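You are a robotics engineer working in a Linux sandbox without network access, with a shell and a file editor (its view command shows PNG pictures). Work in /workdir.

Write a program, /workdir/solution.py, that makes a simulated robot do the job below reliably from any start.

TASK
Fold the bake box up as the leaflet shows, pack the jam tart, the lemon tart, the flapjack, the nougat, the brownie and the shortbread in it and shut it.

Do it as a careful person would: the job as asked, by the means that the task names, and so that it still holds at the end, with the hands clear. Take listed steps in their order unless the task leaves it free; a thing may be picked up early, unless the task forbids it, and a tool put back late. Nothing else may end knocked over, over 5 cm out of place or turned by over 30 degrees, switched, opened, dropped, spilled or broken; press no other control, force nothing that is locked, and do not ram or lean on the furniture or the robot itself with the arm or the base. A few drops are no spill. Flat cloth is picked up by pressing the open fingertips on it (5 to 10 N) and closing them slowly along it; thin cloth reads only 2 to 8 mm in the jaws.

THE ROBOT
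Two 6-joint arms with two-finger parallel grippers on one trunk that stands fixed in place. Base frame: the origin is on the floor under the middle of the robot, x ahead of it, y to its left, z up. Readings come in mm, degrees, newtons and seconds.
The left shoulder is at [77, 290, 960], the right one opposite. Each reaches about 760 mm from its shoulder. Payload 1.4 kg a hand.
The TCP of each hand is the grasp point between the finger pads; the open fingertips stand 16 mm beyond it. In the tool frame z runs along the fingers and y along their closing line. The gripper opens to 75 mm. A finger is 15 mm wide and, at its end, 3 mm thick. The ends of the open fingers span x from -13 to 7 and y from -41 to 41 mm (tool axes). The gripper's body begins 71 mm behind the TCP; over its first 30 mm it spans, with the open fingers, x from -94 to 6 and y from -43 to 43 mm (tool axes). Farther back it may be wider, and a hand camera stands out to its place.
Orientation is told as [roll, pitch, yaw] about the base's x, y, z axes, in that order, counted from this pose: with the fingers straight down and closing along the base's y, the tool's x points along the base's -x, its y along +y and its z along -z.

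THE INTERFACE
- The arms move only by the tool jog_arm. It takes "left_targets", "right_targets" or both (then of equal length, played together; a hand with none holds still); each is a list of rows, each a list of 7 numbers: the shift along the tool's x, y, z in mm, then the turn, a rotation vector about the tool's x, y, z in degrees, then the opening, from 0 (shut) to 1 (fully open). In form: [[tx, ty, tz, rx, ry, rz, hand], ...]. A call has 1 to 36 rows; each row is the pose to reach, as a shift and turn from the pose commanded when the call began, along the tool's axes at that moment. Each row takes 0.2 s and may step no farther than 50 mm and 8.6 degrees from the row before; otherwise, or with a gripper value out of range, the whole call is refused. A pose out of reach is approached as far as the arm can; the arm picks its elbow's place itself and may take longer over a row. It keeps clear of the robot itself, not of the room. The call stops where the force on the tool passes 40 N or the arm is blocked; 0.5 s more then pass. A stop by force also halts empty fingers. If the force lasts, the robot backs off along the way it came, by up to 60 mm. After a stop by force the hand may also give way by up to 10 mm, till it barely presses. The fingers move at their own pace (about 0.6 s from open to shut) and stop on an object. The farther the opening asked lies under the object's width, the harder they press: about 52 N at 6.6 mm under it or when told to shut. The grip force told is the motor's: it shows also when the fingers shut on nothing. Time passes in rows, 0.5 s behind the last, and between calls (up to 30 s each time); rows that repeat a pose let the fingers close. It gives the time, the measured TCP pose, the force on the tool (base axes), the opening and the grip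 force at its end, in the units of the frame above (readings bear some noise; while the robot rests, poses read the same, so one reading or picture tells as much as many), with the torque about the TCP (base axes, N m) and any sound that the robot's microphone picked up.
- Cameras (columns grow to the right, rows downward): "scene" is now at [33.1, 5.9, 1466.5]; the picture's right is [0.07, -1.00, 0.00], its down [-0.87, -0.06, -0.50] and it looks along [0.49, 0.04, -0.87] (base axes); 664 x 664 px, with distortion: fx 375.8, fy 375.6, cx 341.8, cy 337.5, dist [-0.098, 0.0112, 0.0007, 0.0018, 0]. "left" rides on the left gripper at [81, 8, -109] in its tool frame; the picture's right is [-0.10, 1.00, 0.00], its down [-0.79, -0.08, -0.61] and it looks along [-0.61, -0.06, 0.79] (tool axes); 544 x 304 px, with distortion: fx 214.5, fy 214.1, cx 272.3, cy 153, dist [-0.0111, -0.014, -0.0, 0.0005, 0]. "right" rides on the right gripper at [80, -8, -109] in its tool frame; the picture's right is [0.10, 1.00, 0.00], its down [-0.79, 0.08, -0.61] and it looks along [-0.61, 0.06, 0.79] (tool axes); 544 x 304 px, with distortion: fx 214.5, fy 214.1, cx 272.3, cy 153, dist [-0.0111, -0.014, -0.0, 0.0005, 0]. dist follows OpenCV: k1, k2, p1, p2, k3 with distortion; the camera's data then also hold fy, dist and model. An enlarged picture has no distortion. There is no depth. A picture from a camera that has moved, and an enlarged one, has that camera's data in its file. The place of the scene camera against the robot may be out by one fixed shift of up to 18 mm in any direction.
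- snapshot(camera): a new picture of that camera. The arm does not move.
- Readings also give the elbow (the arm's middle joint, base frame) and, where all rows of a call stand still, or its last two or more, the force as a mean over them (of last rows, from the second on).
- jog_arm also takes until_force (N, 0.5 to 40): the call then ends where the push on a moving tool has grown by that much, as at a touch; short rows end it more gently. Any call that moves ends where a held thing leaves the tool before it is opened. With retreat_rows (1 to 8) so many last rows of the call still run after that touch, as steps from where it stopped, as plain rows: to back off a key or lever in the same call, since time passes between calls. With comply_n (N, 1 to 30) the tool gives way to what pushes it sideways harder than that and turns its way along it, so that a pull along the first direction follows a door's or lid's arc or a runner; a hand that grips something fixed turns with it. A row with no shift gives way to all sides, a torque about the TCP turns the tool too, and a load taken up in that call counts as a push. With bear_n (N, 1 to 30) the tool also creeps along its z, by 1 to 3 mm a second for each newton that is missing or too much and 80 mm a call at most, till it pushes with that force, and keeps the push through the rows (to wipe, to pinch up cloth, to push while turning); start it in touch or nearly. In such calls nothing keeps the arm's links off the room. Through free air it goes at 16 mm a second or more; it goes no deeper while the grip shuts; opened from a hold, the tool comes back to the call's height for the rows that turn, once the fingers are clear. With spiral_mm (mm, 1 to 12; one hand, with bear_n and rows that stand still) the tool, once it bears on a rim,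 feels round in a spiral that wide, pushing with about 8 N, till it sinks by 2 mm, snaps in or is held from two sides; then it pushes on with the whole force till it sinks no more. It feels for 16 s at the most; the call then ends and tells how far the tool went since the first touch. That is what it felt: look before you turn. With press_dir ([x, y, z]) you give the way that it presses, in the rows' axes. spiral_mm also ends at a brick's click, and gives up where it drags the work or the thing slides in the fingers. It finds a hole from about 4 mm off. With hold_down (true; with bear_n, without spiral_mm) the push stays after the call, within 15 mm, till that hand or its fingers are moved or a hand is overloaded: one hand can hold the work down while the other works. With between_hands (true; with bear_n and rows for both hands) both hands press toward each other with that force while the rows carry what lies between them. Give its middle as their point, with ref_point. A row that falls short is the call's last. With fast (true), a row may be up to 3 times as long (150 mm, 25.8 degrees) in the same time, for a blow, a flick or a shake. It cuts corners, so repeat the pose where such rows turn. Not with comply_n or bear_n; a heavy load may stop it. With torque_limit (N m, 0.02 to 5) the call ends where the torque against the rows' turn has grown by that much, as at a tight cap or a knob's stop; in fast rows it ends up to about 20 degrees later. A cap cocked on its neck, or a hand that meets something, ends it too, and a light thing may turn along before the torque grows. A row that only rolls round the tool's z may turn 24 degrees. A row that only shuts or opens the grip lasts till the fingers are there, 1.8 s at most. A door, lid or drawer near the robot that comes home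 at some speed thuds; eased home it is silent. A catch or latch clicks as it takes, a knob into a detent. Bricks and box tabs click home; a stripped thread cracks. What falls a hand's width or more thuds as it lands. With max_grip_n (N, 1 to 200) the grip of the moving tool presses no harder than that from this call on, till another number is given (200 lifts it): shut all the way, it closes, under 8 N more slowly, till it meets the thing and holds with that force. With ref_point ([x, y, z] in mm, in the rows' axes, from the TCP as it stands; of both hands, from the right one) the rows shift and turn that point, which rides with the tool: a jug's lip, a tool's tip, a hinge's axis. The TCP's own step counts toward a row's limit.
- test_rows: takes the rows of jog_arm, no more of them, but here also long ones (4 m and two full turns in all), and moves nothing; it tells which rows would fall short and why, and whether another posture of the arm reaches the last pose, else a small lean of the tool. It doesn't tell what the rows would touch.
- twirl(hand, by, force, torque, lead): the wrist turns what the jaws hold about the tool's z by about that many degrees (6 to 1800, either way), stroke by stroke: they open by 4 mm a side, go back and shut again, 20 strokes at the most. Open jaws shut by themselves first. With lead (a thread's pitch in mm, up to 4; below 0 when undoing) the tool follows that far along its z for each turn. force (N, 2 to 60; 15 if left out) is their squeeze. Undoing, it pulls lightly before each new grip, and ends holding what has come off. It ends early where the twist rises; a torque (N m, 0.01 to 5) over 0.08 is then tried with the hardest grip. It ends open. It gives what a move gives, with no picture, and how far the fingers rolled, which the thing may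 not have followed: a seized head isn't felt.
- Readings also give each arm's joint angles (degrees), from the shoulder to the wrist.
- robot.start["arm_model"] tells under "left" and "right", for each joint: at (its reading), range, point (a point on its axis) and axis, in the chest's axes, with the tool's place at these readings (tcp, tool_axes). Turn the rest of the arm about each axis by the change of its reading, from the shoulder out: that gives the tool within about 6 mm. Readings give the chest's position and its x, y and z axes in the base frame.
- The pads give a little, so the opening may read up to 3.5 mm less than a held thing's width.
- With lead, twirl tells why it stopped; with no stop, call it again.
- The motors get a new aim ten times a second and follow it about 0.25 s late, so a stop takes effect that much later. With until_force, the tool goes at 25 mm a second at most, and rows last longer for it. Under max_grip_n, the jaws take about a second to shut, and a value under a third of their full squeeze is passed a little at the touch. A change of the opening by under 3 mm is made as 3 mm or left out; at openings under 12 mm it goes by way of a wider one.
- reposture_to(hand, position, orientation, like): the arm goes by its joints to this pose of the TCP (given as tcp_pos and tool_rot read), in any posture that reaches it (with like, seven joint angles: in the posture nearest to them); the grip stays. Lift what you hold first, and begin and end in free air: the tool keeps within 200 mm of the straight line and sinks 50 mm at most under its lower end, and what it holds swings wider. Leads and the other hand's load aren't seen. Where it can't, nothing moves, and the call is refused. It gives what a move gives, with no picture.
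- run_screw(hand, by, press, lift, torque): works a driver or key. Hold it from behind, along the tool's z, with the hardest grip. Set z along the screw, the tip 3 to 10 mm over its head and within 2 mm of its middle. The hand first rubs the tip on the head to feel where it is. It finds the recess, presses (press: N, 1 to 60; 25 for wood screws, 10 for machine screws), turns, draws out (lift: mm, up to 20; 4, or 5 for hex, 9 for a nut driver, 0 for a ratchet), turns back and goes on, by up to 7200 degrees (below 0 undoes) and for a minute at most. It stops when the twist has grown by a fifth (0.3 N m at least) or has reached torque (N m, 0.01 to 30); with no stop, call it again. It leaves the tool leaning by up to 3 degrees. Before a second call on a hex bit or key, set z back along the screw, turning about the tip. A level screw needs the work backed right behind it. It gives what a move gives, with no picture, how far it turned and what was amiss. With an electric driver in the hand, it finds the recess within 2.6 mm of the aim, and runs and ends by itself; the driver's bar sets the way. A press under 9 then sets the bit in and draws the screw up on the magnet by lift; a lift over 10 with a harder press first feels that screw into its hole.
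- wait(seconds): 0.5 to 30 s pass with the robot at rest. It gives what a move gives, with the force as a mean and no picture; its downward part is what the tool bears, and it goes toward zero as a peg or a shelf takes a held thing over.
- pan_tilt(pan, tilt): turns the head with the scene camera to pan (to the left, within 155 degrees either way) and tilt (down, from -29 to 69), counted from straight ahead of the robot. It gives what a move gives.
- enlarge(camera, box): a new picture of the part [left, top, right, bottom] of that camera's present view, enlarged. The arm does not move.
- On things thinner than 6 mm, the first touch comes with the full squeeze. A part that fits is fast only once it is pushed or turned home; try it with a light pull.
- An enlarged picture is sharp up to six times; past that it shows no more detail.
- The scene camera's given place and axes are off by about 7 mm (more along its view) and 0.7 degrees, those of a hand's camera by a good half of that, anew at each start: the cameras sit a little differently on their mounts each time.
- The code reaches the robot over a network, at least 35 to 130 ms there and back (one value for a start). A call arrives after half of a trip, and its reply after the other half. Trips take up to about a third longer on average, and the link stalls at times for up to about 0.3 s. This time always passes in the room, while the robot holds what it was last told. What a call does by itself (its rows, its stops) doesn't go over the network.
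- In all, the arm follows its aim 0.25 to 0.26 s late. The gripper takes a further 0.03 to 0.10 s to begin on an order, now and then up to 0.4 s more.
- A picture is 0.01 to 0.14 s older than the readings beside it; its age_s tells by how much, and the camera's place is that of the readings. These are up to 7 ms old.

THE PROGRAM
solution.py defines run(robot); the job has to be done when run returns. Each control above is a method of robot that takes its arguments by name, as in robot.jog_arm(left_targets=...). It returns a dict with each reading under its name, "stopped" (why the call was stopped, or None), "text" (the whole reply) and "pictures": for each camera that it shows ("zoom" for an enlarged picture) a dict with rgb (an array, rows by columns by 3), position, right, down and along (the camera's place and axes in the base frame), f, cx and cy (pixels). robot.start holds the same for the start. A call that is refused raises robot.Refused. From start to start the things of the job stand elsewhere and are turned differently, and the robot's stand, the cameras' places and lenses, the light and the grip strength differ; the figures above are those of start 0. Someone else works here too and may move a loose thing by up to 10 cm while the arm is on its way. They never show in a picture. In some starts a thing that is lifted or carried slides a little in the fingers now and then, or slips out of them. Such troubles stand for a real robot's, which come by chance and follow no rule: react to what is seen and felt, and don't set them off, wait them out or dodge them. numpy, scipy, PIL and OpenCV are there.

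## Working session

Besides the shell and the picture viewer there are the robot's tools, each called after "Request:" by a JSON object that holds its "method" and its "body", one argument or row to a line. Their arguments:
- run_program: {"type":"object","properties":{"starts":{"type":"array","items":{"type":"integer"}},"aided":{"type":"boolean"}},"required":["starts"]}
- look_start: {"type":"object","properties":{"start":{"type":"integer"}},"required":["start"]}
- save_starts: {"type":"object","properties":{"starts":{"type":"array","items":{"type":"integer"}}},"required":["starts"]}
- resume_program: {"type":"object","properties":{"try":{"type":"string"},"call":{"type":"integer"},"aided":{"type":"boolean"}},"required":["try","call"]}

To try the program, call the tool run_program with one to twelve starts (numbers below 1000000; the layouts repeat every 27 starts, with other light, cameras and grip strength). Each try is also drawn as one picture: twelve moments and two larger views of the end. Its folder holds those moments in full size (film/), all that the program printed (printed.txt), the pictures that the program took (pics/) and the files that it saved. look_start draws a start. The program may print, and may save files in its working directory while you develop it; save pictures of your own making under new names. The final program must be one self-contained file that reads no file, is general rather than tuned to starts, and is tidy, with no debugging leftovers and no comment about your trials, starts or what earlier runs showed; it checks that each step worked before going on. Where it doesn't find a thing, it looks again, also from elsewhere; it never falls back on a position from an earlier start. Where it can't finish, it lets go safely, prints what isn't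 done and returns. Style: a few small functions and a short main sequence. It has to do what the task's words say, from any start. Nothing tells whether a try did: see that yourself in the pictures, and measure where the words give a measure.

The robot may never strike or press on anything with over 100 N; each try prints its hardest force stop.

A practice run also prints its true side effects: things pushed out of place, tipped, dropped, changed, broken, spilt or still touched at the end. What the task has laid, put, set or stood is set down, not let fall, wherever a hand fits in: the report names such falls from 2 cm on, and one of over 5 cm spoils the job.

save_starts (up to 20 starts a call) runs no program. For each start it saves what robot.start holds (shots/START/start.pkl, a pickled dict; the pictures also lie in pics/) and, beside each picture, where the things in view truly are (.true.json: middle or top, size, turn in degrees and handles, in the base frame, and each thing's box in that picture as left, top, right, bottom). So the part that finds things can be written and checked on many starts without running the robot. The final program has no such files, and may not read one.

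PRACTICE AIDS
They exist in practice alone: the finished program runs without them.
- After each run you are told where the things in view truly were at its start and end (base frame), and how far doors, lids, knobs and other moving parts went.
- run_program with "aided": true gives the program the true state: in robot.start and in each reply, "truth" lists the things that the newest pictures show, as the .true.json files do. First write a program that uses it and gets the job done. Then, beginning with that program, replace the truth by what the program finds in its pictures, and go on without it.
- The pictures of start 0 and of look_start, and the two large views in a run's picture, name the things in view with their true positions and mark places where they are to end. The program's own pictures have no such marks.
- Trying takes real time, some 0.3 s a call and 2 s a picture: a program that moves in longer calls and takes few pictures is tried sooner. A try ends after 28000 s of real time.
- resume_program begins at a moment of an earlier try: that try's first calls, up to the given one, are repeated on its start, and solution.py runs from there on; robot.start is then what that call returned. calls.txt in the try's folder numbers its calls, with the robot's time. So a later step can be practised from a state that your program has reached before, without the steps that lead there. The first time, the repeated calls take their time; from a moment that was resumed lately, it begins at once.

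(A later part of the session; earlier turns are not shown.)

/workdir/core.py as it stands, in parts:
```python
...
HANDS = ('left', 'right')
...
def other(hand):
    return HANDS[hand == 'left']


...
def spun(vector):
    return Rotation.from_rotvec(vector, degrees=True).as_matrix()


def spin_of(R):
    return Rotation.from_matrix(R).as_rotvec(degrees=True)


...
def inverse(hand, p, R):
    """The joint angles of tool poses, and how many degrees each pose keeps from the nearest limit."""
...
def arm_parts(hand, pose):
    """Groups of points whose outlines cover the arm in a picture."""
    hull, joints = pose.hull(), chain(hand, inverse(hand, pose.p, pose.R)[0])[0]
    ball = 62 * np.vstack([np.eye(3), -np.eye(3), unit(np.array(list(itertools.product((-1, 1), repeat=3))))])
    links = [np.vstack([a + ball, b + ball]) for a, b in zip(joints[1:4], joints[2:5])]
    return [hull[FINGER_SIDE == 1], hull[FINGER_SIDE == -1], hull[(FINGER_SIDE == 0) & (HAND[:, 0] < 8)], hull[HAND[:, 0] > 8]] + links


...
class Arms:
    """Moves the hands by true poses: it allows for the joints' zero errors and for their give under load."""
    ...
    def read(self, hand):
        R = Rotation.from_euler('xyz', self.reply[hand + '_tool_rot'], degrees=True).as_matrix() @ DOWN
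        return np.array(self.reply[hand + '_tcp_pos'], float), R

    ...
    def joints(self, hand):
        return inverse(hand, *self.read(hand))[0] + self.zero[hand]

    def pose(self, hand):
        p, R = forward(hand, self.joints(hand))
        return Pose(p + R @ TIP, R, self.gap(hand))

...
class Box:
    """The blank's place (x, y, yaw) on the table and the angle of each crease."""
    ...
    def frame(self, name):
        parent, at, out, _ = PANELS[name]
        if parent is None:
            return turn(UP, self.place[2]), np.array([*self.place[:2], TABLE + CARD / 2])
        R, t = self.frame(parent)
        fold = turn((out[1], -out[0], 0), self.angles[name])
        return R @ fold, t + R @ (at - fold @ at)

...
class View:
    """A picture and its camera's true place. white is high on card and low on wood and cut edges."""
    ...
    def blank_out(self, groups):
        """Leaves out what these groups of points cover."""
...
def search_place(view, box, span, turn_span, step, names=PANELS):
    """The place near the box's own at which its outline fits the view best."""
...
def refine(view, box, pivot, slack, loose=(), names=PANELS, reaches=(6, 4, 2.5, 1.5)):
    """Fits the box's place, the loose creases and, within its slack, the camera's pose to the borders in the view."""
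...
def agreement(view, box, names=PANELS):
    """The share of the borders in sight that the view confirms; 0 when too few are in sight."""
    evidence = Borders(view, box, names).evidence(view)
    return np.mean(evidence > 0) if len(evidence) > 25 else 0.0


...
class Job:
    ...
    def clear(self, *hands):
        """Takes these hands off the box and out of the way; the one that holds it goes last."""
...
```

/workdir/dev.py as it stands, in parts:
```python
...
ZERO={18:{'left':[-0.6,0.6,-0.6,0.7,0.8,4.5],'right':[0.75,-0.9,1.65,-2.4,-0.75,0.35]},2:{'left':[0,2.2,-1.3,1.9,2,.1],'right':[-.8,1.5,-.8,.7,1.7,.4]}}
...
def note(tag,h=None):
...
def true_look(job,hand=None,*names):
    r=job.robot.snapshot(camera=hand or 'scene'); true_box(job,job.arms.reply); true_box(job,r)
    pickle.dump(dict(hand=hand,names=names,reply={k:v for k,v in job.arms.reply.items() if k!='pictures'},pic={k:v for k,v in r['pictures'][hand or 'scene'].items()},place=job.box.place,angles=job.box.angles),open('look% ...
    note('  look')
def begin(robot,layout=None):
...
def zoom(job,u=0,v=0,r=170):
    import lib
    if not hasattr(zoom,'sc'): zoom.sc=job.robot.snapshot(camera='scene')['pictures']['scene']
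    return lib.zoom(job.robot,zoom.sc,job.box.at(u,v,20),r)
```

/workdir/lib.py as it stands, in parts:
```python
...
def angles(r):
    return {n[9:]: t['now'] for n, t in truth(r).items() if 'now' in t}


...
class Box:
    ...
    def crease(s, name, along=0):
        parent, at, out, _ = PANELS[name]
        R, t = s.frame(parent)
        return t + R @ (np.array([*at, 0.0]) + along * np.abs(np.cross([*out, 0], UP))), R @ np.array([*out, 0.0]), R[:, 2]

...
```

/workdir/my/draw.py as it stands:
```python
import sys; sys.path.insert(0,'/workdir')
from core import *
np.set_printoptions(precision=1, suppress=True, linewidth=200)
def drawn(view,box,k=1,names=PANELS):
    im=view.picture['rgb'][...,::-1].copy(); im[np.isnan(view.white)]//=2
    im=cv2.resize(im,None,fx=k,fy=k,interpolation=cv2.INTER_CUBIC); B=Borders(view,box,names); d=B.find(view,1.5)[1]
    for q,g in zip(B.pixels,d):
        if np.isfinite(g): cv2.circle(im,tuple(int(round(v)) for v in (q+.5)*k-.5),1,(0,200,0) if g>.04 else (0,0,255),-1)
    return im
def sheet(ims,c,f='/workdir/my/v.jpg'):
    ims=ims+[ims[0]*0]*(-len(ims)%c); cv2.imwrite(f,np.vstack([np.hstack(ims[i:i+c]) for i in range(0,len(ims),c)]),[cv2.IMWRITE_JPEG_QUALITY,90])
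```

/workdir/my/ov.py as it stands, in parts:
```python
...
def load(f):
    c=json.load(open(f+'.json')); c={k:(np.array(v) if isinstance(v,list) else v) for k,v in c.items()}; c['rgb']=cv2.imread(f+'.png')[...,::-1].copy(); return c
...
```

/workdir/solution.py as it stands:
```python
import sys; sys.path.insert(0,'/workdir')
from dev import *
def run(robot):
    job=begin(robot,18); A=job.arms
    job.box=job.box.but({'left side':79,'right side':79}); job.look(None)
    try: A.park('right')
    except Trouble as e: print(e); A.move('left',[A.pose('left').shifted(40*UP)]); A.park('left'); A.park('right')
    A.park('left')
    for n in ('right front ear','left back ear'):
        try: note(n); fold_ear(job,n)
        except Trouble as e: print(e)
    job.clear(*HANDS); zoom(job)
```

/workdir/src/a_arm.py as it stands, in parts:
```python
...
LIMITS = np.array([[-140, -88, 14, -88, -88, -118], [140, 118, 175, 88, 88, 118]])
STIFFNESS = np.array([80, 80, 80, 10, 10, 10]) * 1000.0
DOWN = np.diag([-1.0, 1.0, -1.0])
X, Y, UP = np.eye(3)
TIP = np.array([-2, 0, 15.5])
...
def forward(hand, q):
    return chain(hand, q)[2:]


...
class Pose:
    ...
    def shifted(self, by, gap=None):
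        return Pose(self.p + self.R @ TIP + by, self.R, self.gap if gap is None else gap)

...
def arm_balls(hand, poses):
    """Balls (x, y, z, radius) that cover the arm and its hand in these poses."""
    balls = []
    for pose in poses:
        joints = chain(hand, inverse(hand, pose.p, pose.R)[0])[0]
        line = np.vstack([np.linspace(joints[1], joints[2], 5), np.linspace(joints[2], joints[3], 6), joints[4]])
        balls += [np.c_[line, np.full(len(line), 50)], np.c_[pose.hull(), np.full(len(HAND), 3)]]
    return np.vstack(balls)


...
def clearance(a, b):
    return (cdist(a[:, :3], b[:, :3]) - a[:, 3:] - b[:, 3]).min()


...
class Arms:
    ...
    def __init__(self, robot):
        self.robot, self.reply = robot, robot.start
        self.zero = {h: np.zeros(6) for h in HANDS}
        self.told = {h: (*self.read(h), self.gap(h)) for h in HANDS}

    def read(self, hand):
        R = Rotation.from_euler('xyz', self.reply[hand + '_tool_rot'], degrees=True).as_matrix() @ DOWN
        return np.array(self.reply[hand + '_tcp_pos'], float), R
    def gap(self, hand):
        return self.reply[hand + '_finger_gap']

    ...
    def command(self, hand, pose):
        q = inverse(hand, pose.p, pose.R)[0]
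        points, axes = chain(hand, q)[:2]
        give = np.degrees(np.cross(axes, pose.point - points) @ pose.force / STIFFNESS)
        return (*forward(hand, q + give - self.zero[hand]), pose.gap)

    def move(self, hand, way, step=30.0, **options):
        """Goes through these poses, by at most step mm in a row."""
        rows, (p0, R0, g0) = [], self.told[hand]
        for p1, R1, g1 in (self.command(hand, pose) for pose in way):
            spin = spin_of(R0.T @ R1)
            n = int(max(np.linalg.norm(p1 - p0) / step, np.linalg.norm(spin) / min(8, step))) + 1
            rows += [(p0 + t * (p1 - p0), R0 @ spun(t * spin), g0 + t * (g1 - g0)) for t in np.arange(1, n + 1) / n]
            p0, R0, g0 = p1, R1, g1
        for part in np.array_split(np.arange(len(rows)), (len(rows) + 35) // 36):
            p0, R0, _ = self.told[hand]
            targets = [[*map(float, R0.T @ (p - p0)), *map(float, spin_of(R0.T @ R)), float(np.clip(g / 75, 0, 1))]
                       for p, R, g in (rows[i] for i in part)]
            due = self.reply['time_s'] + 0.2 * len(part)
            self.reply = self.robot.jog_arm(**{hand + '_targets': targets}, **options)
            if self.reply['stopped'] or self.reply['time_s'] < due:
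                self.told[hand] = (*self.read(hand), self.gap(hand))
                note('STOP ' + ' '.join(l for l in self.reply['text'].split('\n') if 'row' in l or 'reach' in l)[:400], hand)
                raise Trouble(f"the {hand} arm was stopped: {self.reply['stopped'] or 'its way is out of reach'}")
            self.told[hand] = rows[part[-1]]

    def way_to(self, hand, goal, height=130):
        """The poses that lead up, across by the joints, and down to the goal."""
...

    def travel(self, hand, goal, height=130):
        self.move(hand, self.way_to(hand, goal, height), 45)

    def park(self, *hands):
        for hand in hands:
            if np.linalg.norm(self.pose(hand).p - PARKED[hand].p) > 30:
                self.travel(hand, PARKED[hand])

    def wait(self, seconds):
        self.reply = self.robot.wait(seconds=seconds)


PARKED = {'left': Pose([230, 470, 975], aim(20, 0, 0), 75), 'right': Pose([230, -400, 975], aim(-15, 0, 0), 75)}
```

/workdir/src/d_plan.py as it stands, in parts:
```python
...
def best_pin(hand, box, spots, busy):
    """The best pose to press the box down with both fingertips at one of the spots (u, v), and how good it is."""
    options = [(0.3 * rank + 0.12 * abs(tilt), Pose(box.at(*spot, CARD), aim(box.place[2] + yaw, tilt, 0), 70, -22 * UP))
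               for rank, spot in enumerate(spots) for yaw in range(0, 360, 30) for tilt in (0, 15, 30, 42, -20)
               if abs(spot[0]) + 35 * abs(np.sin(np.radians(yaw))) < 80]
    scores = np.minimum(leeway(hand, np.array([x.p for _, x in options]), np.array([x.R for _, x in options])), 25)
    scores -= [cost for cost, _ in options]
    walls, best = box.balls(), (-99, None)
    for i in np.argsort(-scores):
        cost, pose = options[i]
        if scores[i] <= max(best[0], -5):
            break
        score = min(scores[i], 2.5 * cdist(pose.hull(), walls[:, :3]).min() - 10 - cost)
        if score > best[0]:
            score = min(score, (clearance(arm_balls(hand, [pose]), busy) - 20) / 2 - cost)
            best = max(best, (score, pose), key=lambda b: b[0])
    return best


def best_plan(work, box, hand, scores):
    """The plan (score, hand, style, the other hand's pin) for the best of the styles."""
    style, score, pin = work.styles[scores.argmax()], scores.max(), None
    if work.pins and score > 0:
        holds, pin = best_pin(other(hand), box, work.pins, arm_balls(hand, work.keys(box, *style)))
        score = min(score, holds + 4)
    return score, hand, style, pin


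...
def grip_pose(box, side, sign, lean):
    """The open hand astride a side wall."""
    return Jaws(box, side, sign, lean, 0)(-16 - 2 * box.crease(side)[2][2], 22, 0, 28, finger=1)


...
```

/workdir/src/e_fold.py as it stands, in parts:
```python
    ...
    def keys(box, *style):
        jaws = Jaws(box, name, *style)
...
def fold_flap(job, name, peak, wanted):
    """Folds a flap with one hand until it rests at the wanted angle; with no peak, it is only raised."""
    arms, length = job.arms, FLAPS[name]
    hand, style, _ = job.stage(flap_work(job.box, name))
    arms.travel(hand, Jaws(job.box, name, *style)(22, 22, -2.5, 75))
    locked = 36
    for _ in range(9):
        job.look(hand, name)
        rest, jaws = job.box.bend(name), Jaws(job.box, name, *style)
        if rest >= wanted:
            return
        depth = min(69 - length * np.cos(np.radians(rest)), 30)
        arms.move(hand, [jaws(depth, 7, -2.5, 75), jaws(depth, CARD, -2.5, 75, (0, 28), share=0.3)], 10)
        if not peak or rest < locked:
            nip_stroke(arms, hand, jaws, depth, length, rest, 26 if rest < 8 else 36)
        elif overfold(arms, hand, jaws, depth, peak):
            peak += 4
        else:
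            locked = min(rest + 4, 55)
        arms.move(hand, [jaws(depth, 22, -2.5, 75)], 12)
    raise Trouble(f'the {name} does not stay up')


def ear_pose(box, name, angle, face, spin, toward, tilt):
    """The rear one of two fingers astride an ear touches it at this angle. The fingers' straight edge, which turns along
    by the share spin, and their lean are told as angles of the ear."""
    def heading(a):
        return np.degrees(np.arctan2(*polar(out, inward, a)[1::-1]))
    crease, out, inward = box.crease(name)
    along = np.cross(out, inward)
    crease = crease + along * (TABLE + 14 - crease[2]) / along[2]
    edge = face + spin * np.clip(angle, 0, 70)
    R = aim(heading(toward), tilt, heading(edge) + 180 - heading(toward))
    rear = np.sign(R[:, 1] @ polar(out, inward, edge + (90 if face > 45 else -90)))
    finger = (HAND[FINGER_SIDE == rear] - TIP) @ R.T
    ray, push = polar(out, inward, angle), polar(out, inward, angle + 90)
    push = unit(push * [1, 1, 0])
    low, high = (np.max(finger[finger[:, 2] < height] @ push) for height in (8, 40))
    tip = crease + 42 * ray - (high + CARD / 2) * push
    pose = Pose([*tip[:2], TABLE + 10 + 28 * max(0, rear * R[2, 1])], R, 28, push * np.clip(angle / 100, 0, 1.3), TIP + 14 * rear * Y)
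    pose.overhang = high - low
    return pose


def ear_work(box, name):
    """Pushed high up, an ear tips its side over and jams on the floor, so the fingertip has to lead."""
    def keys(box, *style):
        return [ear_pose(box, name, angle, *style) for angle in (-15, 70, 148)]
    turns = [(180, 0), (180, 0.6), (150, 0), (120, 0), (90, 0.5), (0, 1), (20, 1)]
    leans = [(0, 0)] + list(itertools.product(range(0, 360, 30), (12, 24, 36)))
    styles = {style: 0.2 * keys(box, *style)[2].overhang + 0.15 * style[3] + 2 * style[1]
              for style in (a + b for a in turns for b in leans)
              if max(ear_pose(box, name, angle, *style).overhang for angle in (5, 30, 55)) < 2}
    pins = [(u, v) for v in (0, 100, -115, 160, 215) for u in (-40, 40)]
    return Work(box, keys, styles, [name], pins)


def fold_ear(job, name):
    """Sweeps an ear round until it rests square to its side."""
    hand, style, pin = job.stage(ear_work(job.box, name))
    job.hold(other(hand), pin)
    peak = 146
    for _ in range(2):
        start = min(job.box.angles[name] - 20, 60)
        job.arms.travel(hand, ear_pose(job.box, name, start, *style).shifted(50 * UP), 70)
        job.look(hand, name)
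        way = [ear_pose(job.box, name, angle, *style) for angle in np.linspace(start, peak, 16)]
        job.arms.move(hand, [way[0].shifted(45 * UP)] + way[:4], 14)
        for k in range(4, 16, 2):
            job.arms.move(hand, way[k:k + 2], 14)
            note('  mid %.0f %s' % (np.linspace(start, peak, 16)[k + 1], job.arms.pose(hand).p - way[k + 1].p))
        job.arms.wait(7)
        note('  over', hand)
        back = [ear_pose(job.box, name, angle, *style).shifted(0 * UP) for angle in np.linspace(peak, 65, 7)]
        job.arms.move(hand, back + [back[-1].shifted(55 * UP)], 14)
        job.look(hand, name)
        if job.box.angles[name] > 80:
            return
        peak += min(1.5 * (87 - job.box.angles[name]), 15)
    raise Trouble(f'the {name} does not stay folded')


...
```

View /workdir/my/v.jpg

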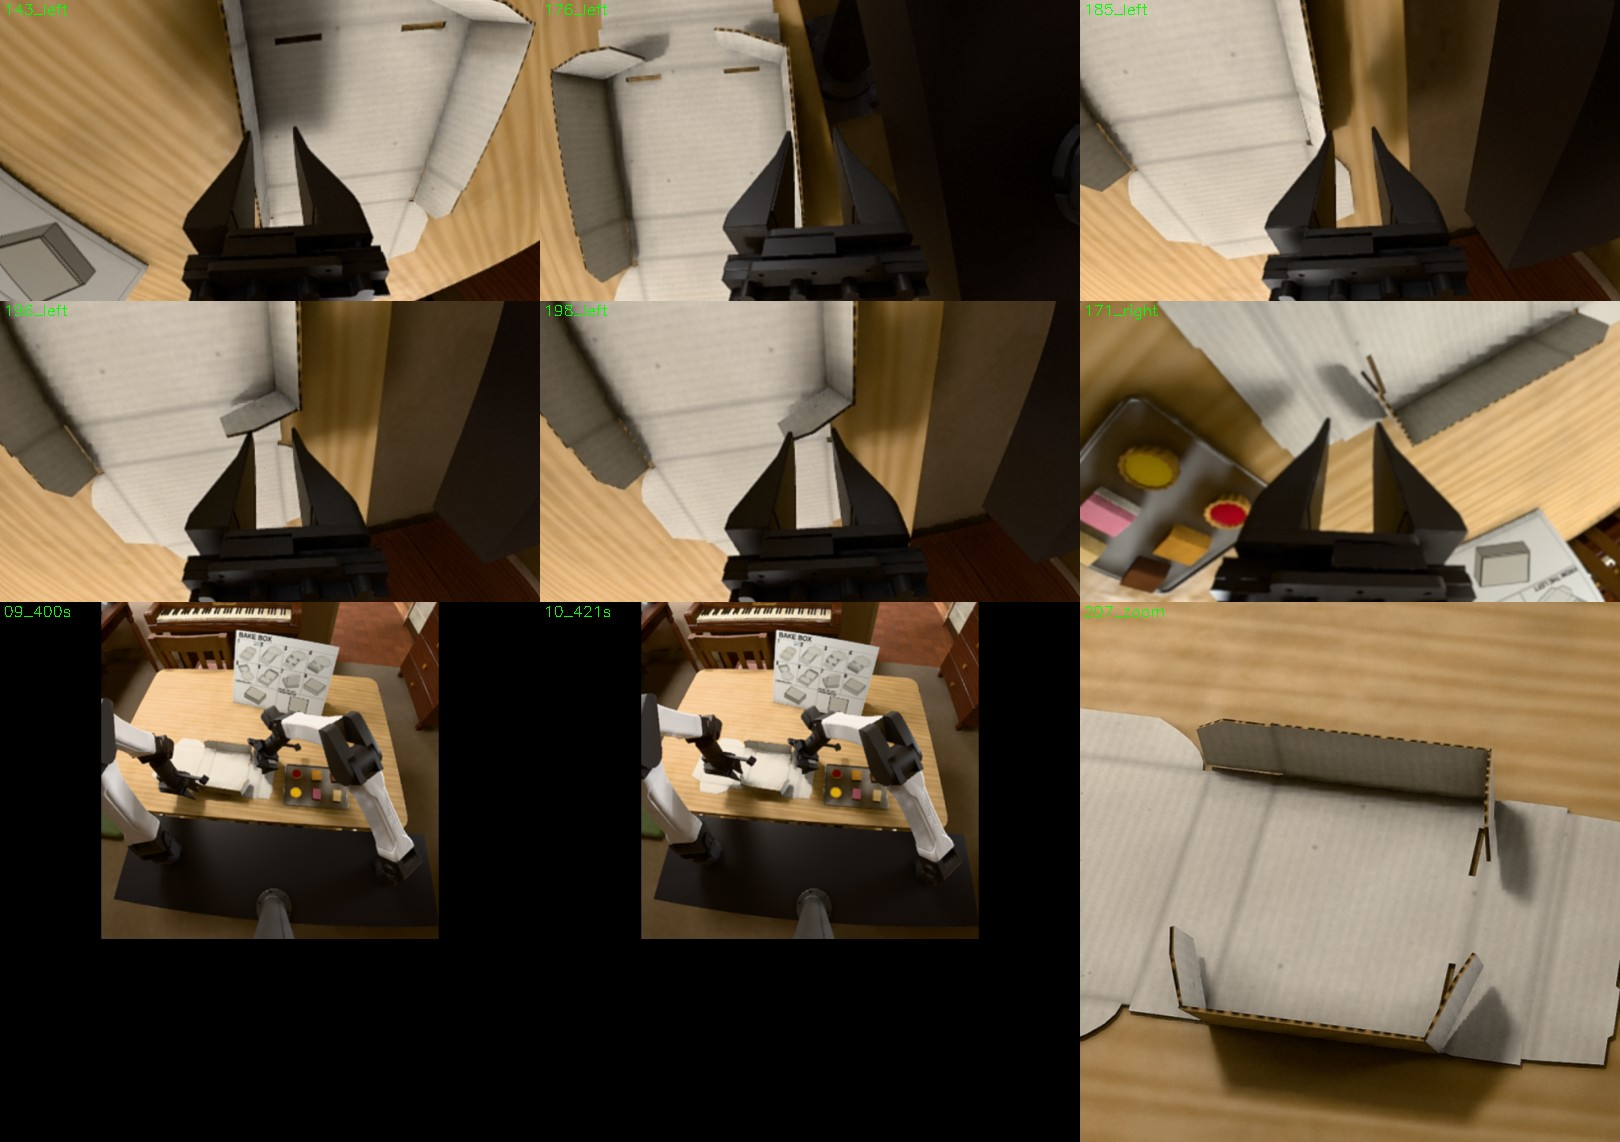

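```bash
cd /workdir; cat runs/016_start18/solution.py | head -40; cat > my/t3.py <<'E'
import sys; sys.path.insert(0,'/workdir')
from core import *
import pickle
np.set_printoptions(precision=2, suppress=True, linewidth=200)
out=pickle.load(open('my/cal.pkl','rb'))
for s in out:
  for h in HANDS:
    D=[d for d in out[s] if d['h']==h]; prev=None; print(s,h)
    for d in D[:9]:
        q=inverse(h,*d['cmd'])[0]; r=inverse(h,d['p'],d['R'])[0]
        if prev is not None and s!=45: print('  dq',np.round(q-prev).astype(int),'err',r-q,'xyz',np.round(d['p']-d['cmd'][0],1))
        prev=q
E
python my/t3.py
```

```text
import sys,time,pickle
sys.path.insert(0,'/workdir')
from lib import *
def run(robot):
    t0=time.time()
    A=Arms(robot); box=Box(); sc=robot.start['pictures']['scene']
    for h in HANDS: A.repose(h,*PARK[h])
    r=robot.snapshot(camera='scene'); t=truth(r)
    box.pose[:]=[*t['bake box']['centre'][:2],t['bake box']['yaw']]
    log=[r,zoom(robot,sc,box.at(0,60,0),290)]
    rng=np.random.default_rng(1)
    for h in HANDS:
        k=0; poses=[]
        while len(poses)<14:
            R=aim(rng.uniform(-180,180),rng.uniform(0,40),0); R=R@rz(rng.uniform(-180,180))
            look=R@np.array([-.61,0,.79])
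            if look[2]>-.6: continue
            cam=box.at(rng.uniform(-60,60),rng.uniform(-60,100),0)-look*rng.uniform(200,290)
            p=cam-R@np.array([81,0,-109])
            q,m=ik(h,p,R)
            if m>8 and 810<p[2]<900 and p[0]<520 and (hand_points(75)@R.T+p)[:,2].min()>790: poses.append((q[5],p,R))
        for _,p,R in sorted(poses,key=lambda x:x[0]):
            qa,qb=ik(h,*A.cmd[h])[0],ik(h,p,R)[0]
            way=[fk(h,qa+t*(qb-qa))[:2] for t in np.linspace(0,1,int(np.abs(qa-qb).max()/6)+2)[1:]]
            way=[(c+max(0,810-c[2])*UP,Rc) for c,Rc in way]
            m=A.move(**{h:way+way[-1:]},step=45)
            r=robot.snapshot(camera=h); r['cmd']=(p,R); r['hand']=h; r['move']=dict(m); log.append(r)
        A.repose(h,*PARK[h])
    pickle.dump([dict(r) for r in log],open('log.pkl','wb'))
    print(time.time()-t0, list(r.keys()), {k:v for k,v in r['pictures'][h].items() if k!='rgb'})
18 left
  dq [ 5 -9 20 -3  3 13] err [-0.13  0.67 -0.31  0.31 -0.17 -0.07] xyz [-1.2 -1.  -2.4]
  dq [ -4 -35  48 -37   0  25] err [ 0.19  0.39  0.05 -0.07 -0.15 -0.27] xyz [-0.6  0.5 -1.7]
  dq [ -4  33 -49  23   1  12] err [ 0.08 -0.54  0.8  -0.78 -0.03 -0.43] xyz [0.1 0.1 0.1]
  dq [ 17 -32  54 -26 -32   6] err [-0.29  0.59 -0.49  0.4   0.44 -0.45] xyz [ 0.1 -0.4 -1.1]
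  dq [-18   1 -11  16  37   0] err [-0.05 -0.14 -0.05  0.16 -0.26 -0.08] xyz [-0.4 -0.9  0.8]
  dq [-8 10 -9 -3 -2  9] err [ 0.31 -0.41  0.36  0.15  0.32 -0.17] xyz [-0.7  3.   1. ]
  dq [  8  28 -44  26   5  34] err [-0.01 -0.28  0.17 -0.39 -0.11 -0.15] xyz [ 0.9 -0.9  0.6]
  dq [  1  -9  21 -11  12   2] err [-0.1   0.49 -0.28  0.21 -0.18 -0.03] xyz [-0.5 -0.9 -1.8]
18 right
  dq [-10   5 -15  16  35   4] err [-0.03 -0.54  0.63 -0.43 -0.08 -0.25] xyz [0.6 0.1 2.1]
  dq [  2  -4  17 -26 -13   3] err [-0.32  0.62 -0.37  0.39  0.47 -0.37] xyz [ 0.9 -2.  -5. ]
  dq [ -1 -18  33 -28  -9   0] err [ 0.01  0.52 -0.03  0.04  0.33 -0.18] xyz [-1.   0.3 -5. ]
  dq [ 10  19 -39  48 -12  48] err [-0.27 -1.1   1.54 -1.14  0.18 -0.55] xyz [ 1.6 -1.4  2.2]
  dq [ -8   7 -14   8  27   7] err [ 0.16 -0.53  0.57 -0.27 -0.31  0.05] xyz [-0.4  0.4  2.3]
  dq [  8 -20  46 -41 -27   6] err [-0.13  0.37  0.05  0.06  0.34 -0.39] xyz [-0.  -1.3 -3.6]
  dq [-11  11 -33  33  28   3] err [ 0.04 -0.52  0.61 -0.37 -0.14 -0.16] xyz [ 0.1 -0.1  1.7]
  dq [  9   4  -1  -3 -22  13] err [-0.14 -0.51  0.22 -0.18  0.36 -0.25] xyz [0.8 0.5 2.8]
2 left
  dq [-21  -2   4  -3  28   8] err [ 0.12  0.    0.5  -0.36 -0.25 -0.24] xyz [-1.5  0.6 -1.9]
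  dq [ -5   8 -11  26 -13  28] err [ 0.24 -0.28  0.45 -0.42  0.13 -0.22] xyz [ 0.5  1.5 -0.4]
  dq [14 -3  2 -6  2  6] err [ 0.02  0.42 -0.21  0.27 -0.23 -0.05] xyz [-0.7 -0.4 -1.2]
  dq [-19 -23  31 -24   3  16] err [ 0.18  0.11 -0.13  0.41 -0.45 -0.11] xyz [-1.1 -0.   0.3]
  dq [ -6  12 -18  18   4  17] err [ 0.01 -0.5   0.37 -0.15 -0.27 -0.52] xyz [-1.1 -0.6  1. ]
  dq [ 32   5   2 -14 -36  14] err [-0.06 -0.36 -0.03  0.31  0.15  0.2 ] xyz [-0.4  0.2  1.7]
  dq [-19   5 -13  11  35  15] err [ 0.1  -0.16  0.19 -0.18 -0.16 -0.17] xyz [-0.1  0.   0.1]
  dq [-10  -2  11   6  13  17] err [ 0.04  0.51 -0.46  0.21 -0.25 -0.42] xyz [ 0.2 -1.1 -1.1]
2 right
  dq [  0  -7  15 -27 -10  14] err [-0.16  0.87 -0.8   0.78  0.22 -0.29] xyz [ 0.8 -1.  -5.4]
  dq [ 3  0  4  7 -7 55] err [-0.25  0.01 -0.09 -0.32  0.52 -0.26] xyz [ 1.7  0.8 -0.4]
  dq [-20  -6   1  21  48  12] err [ 0.12  0.38 -0.05 -0.18 -0.19 -0.01] xyz [-0.2  0.3 -2.8]
  dq [ 10  -4   6  -6 -14  13] err [0.16 0.27 0.27 0.07 0.22 0.04] xyz [-2.8 -0.9 -3. ]
  dq [  0  12 -20  13   0   8] err [-0.04 -0.48  0.57 -0.46  0.15 -0.09] xyz [0.2 0.4 1.2]
  dq [ -2   7 -14   4  -4   9] err [ 0.04 -0.31  0.24 -0.33  0.52 -0.38] xyz [-0.6  1.8  1.4]
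  dq [ -1 -12  18 -12   2  10] err [ 0.06  0.33  0.44 -0.33 -0.35 -0.36] xyz [-0.2 -1.6 -4.6]
  dq [-4 -9 18 -9 17  1] err [ 0.21  0.6  -0.28  0.16 -0.16 -0.19] xyz [-1.2  0.2 -3.5]
45 left
45 right
```

```bash
cd /workdir; cat > my/t4.py <<'E'
from draw import *
import pickle,glob,time
from dev import ZERO
M={(18,'left'):[6.1,-.1,-4,.2,-.5,0],(18,'right'):[-11.3,-.9,6.5,-.2,.2,0],(2,'left'):[-.4,2.3,.3,.2,.4,0]}
ims=[]; s=18
for f in [f for r in sys.argv[1:] for f in sorted(glob.glob(f'/workdir/runs/{r}*/look*.pkl'))]:
    d=pickle.load(open(f,'rb')); h=d['hand']; pic=d['pic']
    if not h: continue
    class Rb: start=d['reply']
    A=Arms(Rb); A.zero={k:np.array(ZERO[s][k]) for k in HANDS}
    p0,R0=A.read(h); P=A.pose(h); m=np.array(M[s,h])
    ax=np.array([pic[k] for k in('right','down','along')])
    v=View(pic,P.p+P.R@(R0.T@(pic['position']-p0)+m[:3]),ax@R0@spun(m[3:]).T@P.R.T)
    v.blank_out(arm_parts(h,P)[:3]+arm_parts(other(h),A.pose(other(h))))
    box=Box(d['place'],d['angles']); t=time.time()
    b=search_place(v,box,18,3,3); v2,b2=refine(v,b,P.point,[10,10,4,0,0,2,2,2,0],[n for n in d['names']])
    R,tt=b2.frame('base'); loc=R.T@(P.point-tt); R,tt=box.frame('base'); err=R@loc+tt-P.point
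    print(f[14:17],f[-7:-4],h[0],'q',A.joints(h).astype(int),'tip err',err,'z %.1f'%((v2.eye-v.eye)[2]),'rot',spin_of(v2.axes.T@v.axes)+[0,0,box.place[2]-b2.place[2]],'agree %.2f'%(agreement(v2,b2)))
    ims.append(drawn(v2,b2))
sheet(ims[:12],3)
E
cd my; python t4.py 030 029
```

```text
030 001 l q [ -7  51  72  62  -2 -61] tip err [1.5 0.6 0. ] z 1.8 rot [-0.3  1.   0.2] agree 0.98
030 002 l q [ -9  39  95  52  -3 -89] tip err [ 1.7 -0.3  0. ] z 0.4 rot [-0.   0.4 -0.1] agree 1.00
030 003 l q [ 20  45  98  70 -13 -27] tip err [ 3.  -4.4  0. ] z 0.7 rot [-0.5 -0.5  0.1] agree 0.98
030 004 l q [ 16  18 139  43 -26 -59] tip err [ 2.7 -3.2  0. ] z 0.9 rot [-0.4 -0.6  0.2] agree 0.95
030 005 r q [39 56 57 55  8 80] tip err [-1.7 -1.2  0. ] z 0.6 rot [ 0.3  0.7 -1. ] agree 0.93
030 006 r q [44 50 70 48  7 86] tip err [2.1 0.5 0. ] z -0.3 rot [ 0.4 -0.1 -0.6] agree 0.74
030 007 l q [ 20  15 142  44 -25 -57] tip err [ 1.8 -3.8  0. ] z 1.4 rot [-0.5 -1.5  0.4] agree 0.89
030 008 l q [ 17  18 139  44 -26 -59] tip err [ 2.9 -5.1  0. ] z 0.2 rot [ 0.6 -0.8  0.3] agree 0.98
030 009 l q [ 16   9 138  39   0 -68] tip err [ 1.4 -3.7  0. ] z 1.8 rot [-1.   0.   0.2] agree 0.98
030 010 l q [ 10  19 126  41   0 -73] tip err [ 0.8 -4.4  0. ] z 1.8 rot [-1.1  0.1  0.3] agree 0.97
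030 011 l q [ 11  19 125  41   0 -73] tip err [ 0.2 -4.2  0. ] z 2.0 rot [-1.3 -0.4  0.2] agree 0.97
029 001 l q [  0  10 128  40   0 -60] tip err [-2.3 -6.1  0. ] z 1.3 rot [-0.2  0.6  0.2] agree 0.79
029 002 l q [  0  15 123  40   0 -69] tip err [ 0.7 -2.1  0. ] z 1.7 rot [-0.6  0.7 -0.3] agree 0.94
029 003 r q [63 46 76 32  2 -5] tip err [ 0.  -1.2  0. ] z 0.3 rot [-0.2 -0.9 -0.2] agree 0.85
029 004 r q [ 61  49  73  33   3 -71] tip err [-1.7  2.3  0. ] z 1.4 rot [-0.6 -0.9 -0.1] agree 1.00
029 005 r q [ 62  49  73  33   2 -48] tip err [1.1 0.7 0. ] z 1.6 rot [-0.5 -0.6 -0.5] agree 0.98
029 006 r q [ 62  50  70  34   2 -68] tip err [-1.1  2.7  0. ] z 1.5 rot [-0.5 -0.8 -0.3] agree 1.00
029 007 r q [ 64  51  67  36   0 -48] tip err [1.7 0.7 0. ] z 1.5 rot [-0.5 -0.6 -0.5] agree 0.96
029 008 r q [ 64  53  66  36   0 -63] tip err [-0.   0.6  0. ] z 1.3 rot [-0.7 -1.  -0.1] agree 0.98
029 009 r q [ 66  56  58  40  -2 -45] tip err [ 1.  -0.2  0. ] z 1.7 rot [-0.6 -0.6 -0.1] agree 0.98
029 010 r q [ 66  58  56  41  -3 -56] tip err [0.5 0.8 0. ] z 0.2 rot [-0.6 -0.7 -0.2] agree 0.99
```

View /workdir/my/v.jpg

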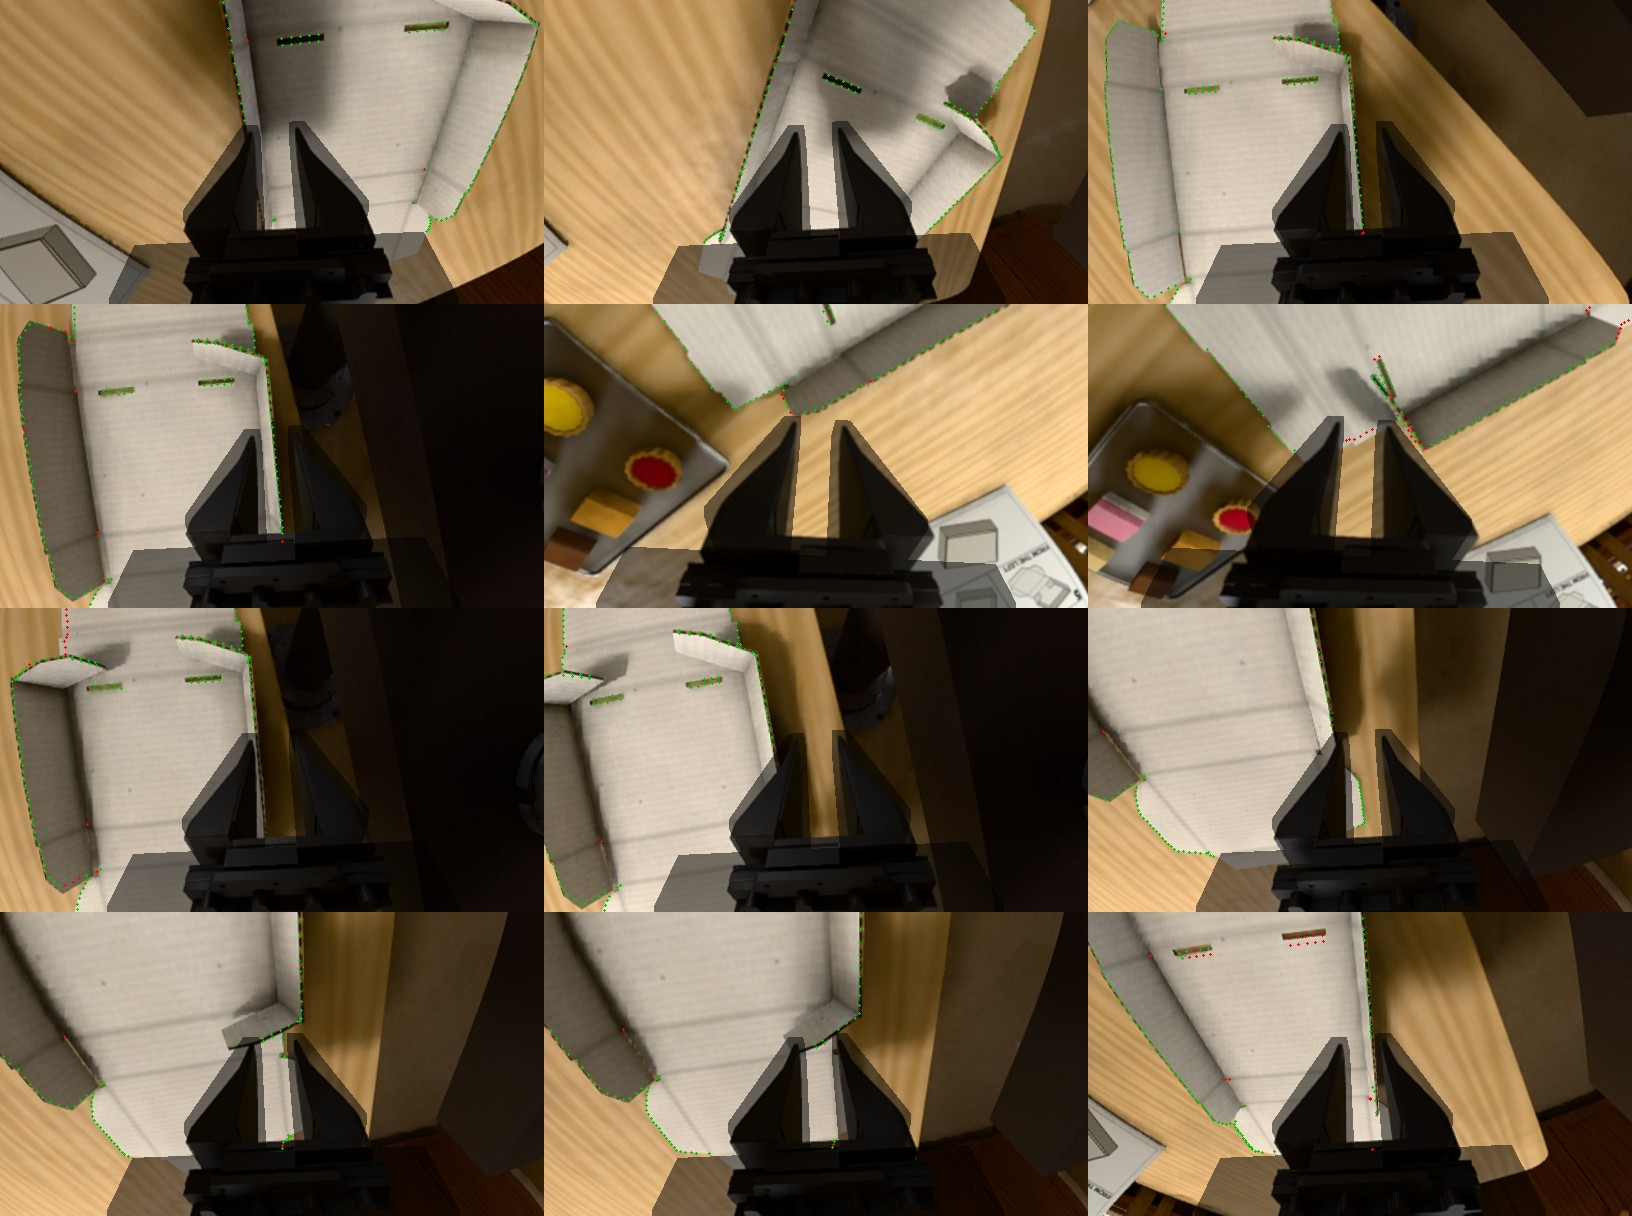

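```bash
cd /workdir; grep -n -A12 "def repose" lib.py; python - <<'E'
s=open('src/a_arm.py').read()
s=s.replace('''STIFFNESS = np.array([80, 80, 80, 10, 10, 10]) * 1000.0
''','''STIFFNESS = np.array([80, 80, 80, 10, 10, 10]) * 1000.0
FRICTION = np.array([0.17, 0.45, 0.4, 0.3, 0.27, 0.25])
''')
s=s.replace("np.full(len(line), 50)","np.full(len(line), 60)")
s=s.replace('''        self.told = {h: (*self.read(h), self.gap(h)) for h in HANDS}
''','''        self.told = {h: (*self.read(h), self.gap(h)) for h in HANDS}
        self.trail = {h: self.joints(h) for h in HANDS}
        self.unsure = set(HANDS)
''')
s=s.replace('''        return (*forward(hand, q + give - self.zero[hand]), pose.gap)
''','''        self.trail[hand] = np.clip(self.trail[hand], q - FRICTION, q + FRICTION)
        return (*forward(hand, 2 * q - self.trail[hand] + give - self.zero[hand]), pose.gap)
''')
s=s.replace('''                self.told[hand] = (*self.read(hand), self.gap(hand))
                note''','''                self.told[hand] = (*self.read(hand), self.gap(hand))
                self.unsure.add(hand)
                note''')
s=s.replace('''                self.travel(hand, PARKED[hand])
''','''                self.travel(hand, PARKED[hand])
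            if hand in self.unsure:
                self.anchor(hand)

    def anchor(self, hand):
        """Rows count from the pose last commanded, which only an absolute move makes known."""
        p, R = self.told[hand][:2]
        self.reply = self.robot.reposture_to(hand=hand, position=p.tolist(), like=list(self.reply[hand + '_joint angles']),
                                             orientation=Rotation.from_matrix(R @ DOWN).as_euler('xyz', degrees=True).tolist())
        self.unsure.discard(hand)
''')
s=s.replace('''    def travel(self, hand, goal, height=130):
        self.move(hand, self.way_to(hand, goal, height), 45)
''','''    def travel(self, hand, goal, height=130):
        self.move(hand, self.way_to(hand, goal, height), 45)
        self.goal = goal
''')
open('src/a_arm.py','w').write(s)
s=open('src/d_plan.py').read()
s=s.replace('''        holds, pin = best_pin(other(hand), box, work.pins, arm_balls(hand, work.keys(box, *style)))
''','''        keys = work.keys(box, *style)
        holds, pin = best_pin(other(hand), box, work.pins, arm_balls(hand, keys + [keys[1].shifted(90 * UP)]))
''').replace("(clearance(arm_balls(hand, [pose]), busy) - 20) / 2","(clearance(arm_balls(hand, [pose]), busy) - 15) / 1.5")
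s=s.replace("(-16 - 2 * box.crease(side)[2][2], 22, 0, 28, finger=1)","(-24, 22, 0, 38, finger=1)")
open('src/d_plan.py','w').write(s)
s=open('src/e_fold.py').read()
s=s.replace("TABLE + 10 + 28 * max(0, rear * R[2, 1])], R, 28, push * np.clip(angle / 100, 0, 1.3), TIP + 14 * rear * Y)\n    pose.overhang = high - low",
"TABLE + 13 + 34 * max(0, rear * R[2, 1])], R, 34, push * np.clip(angle / 100, 0, 1.3), TIP + 17 * rear * Y)\n    pose.overhang, pose.clear = high - low, pose.shifted(-19 * push)")
a=s.index('    peak = 146'); b=s.index("        job.look(hand, name)\n        if job.box.angles[name] > 80")
s=s[:a]+'''    peak = 148
    for _ in range(3):
        job.arms.travel(hand, ear_pose(job.box, name, job.box.angles[name], *style).clear.shifted(50 * UP), 70)
        job.look(hand, name)
        way = [ear_pose(job.box, name, angle, *style) for angle in np.linspace(job.box.angles[name], peak, 14)]
        job.arms.move(hand, [way[0].clear.shifted(45 * UP), way[0].clear, way[0].clear] + way + way[-1:], 14)
        job.arms.wait(8)
        note('  over %s' % (job.arms.pose(hand).p - way[-1].p), hand)
        back = [ear_pose(job.box, name, angle, *style).shifted(0 * UP) for angle in np.linspace(peak, 65, 7)]
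        job.arms.move(hand, back + [back[-1].shifted(55 * UP)], 14)
'''+s[b:]
s=s.replace("if job.box.angles[name] > 80:","if job.box.angles[name] > 76:").replace("return [ear_pose(box, name, angle, *style) for angle in (-15, 70, 148)]","return [ear_pose(box, name, 0, *style).clear, ear_pose(box, name, 70, *style), ear_pose(box, name, 148, *style)]").replace("keys(box, *style)[2].overhang","ear_pose(box, name, 148, *style).overhang")
open('src/e_fold.py','w').write(s)
s=open('dev.py').read()
s=s.replace("    note('  look')","    A=job.arms; g=getattr(A,'goal',None); A.goal=None\n    note('  look'+(' %s'%(A.pose(hand).p-g.p) if g and hand else ''))")
open('dev.py','w').write(s)
E
./mk.sh; cat > solution.py <<'E'
import sys; sys.path.insert(0,'/workdir')
from dev import *
def run(robot):
    job=begin(robot); A=job.arms
    A.park(*HANDS); job.look(None)
    try:
        for n in ('left side','right side'): note(n); fold_flap(job,n,145,76)
        for n in ('left front ear','right front ear','left back ear','right back ear'):
            try: note(n); fold_ear(job,n)
            except Trouble as e: print(e)
        job.clear(*HANDS); zoom(job)
        note('top'); fold_flap(job,'wall top',158,85)
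        note('front'); fold_flap(job,'front wall',None,26)
    except Trouble as e: print(e)
    job.clear(*HANDS); zoom(job)
E
```

```text
79:    def repose(s, h, p, R):
80-        r = s.robot.reposture_to(hand=h, position=[float(x) for x in p], orientation=[float(x) for x in rpy(R)])
81-        s.read(r)
82-        s.cmd[h] = (np.array(p, float), R)
83-        return r
84-
85-    def move(s, left=None, right=None, step=30.0, turn=8.0, **kw):
86-        """Each hand: a list of waypoints (p, R, grip); None keeps a value. Both lists are played together."""
87-        plan = {h: w for h, w in (('left', left), ('right', right)) if w is not None}
88-        n = max(len(w) for w in plan.values())
89-        rows = {h: [] for h in plan}
90-        cur = {h: (*s.cmd[h], s.grip[h]) for h in plan}
91-        for i in range(n):
```

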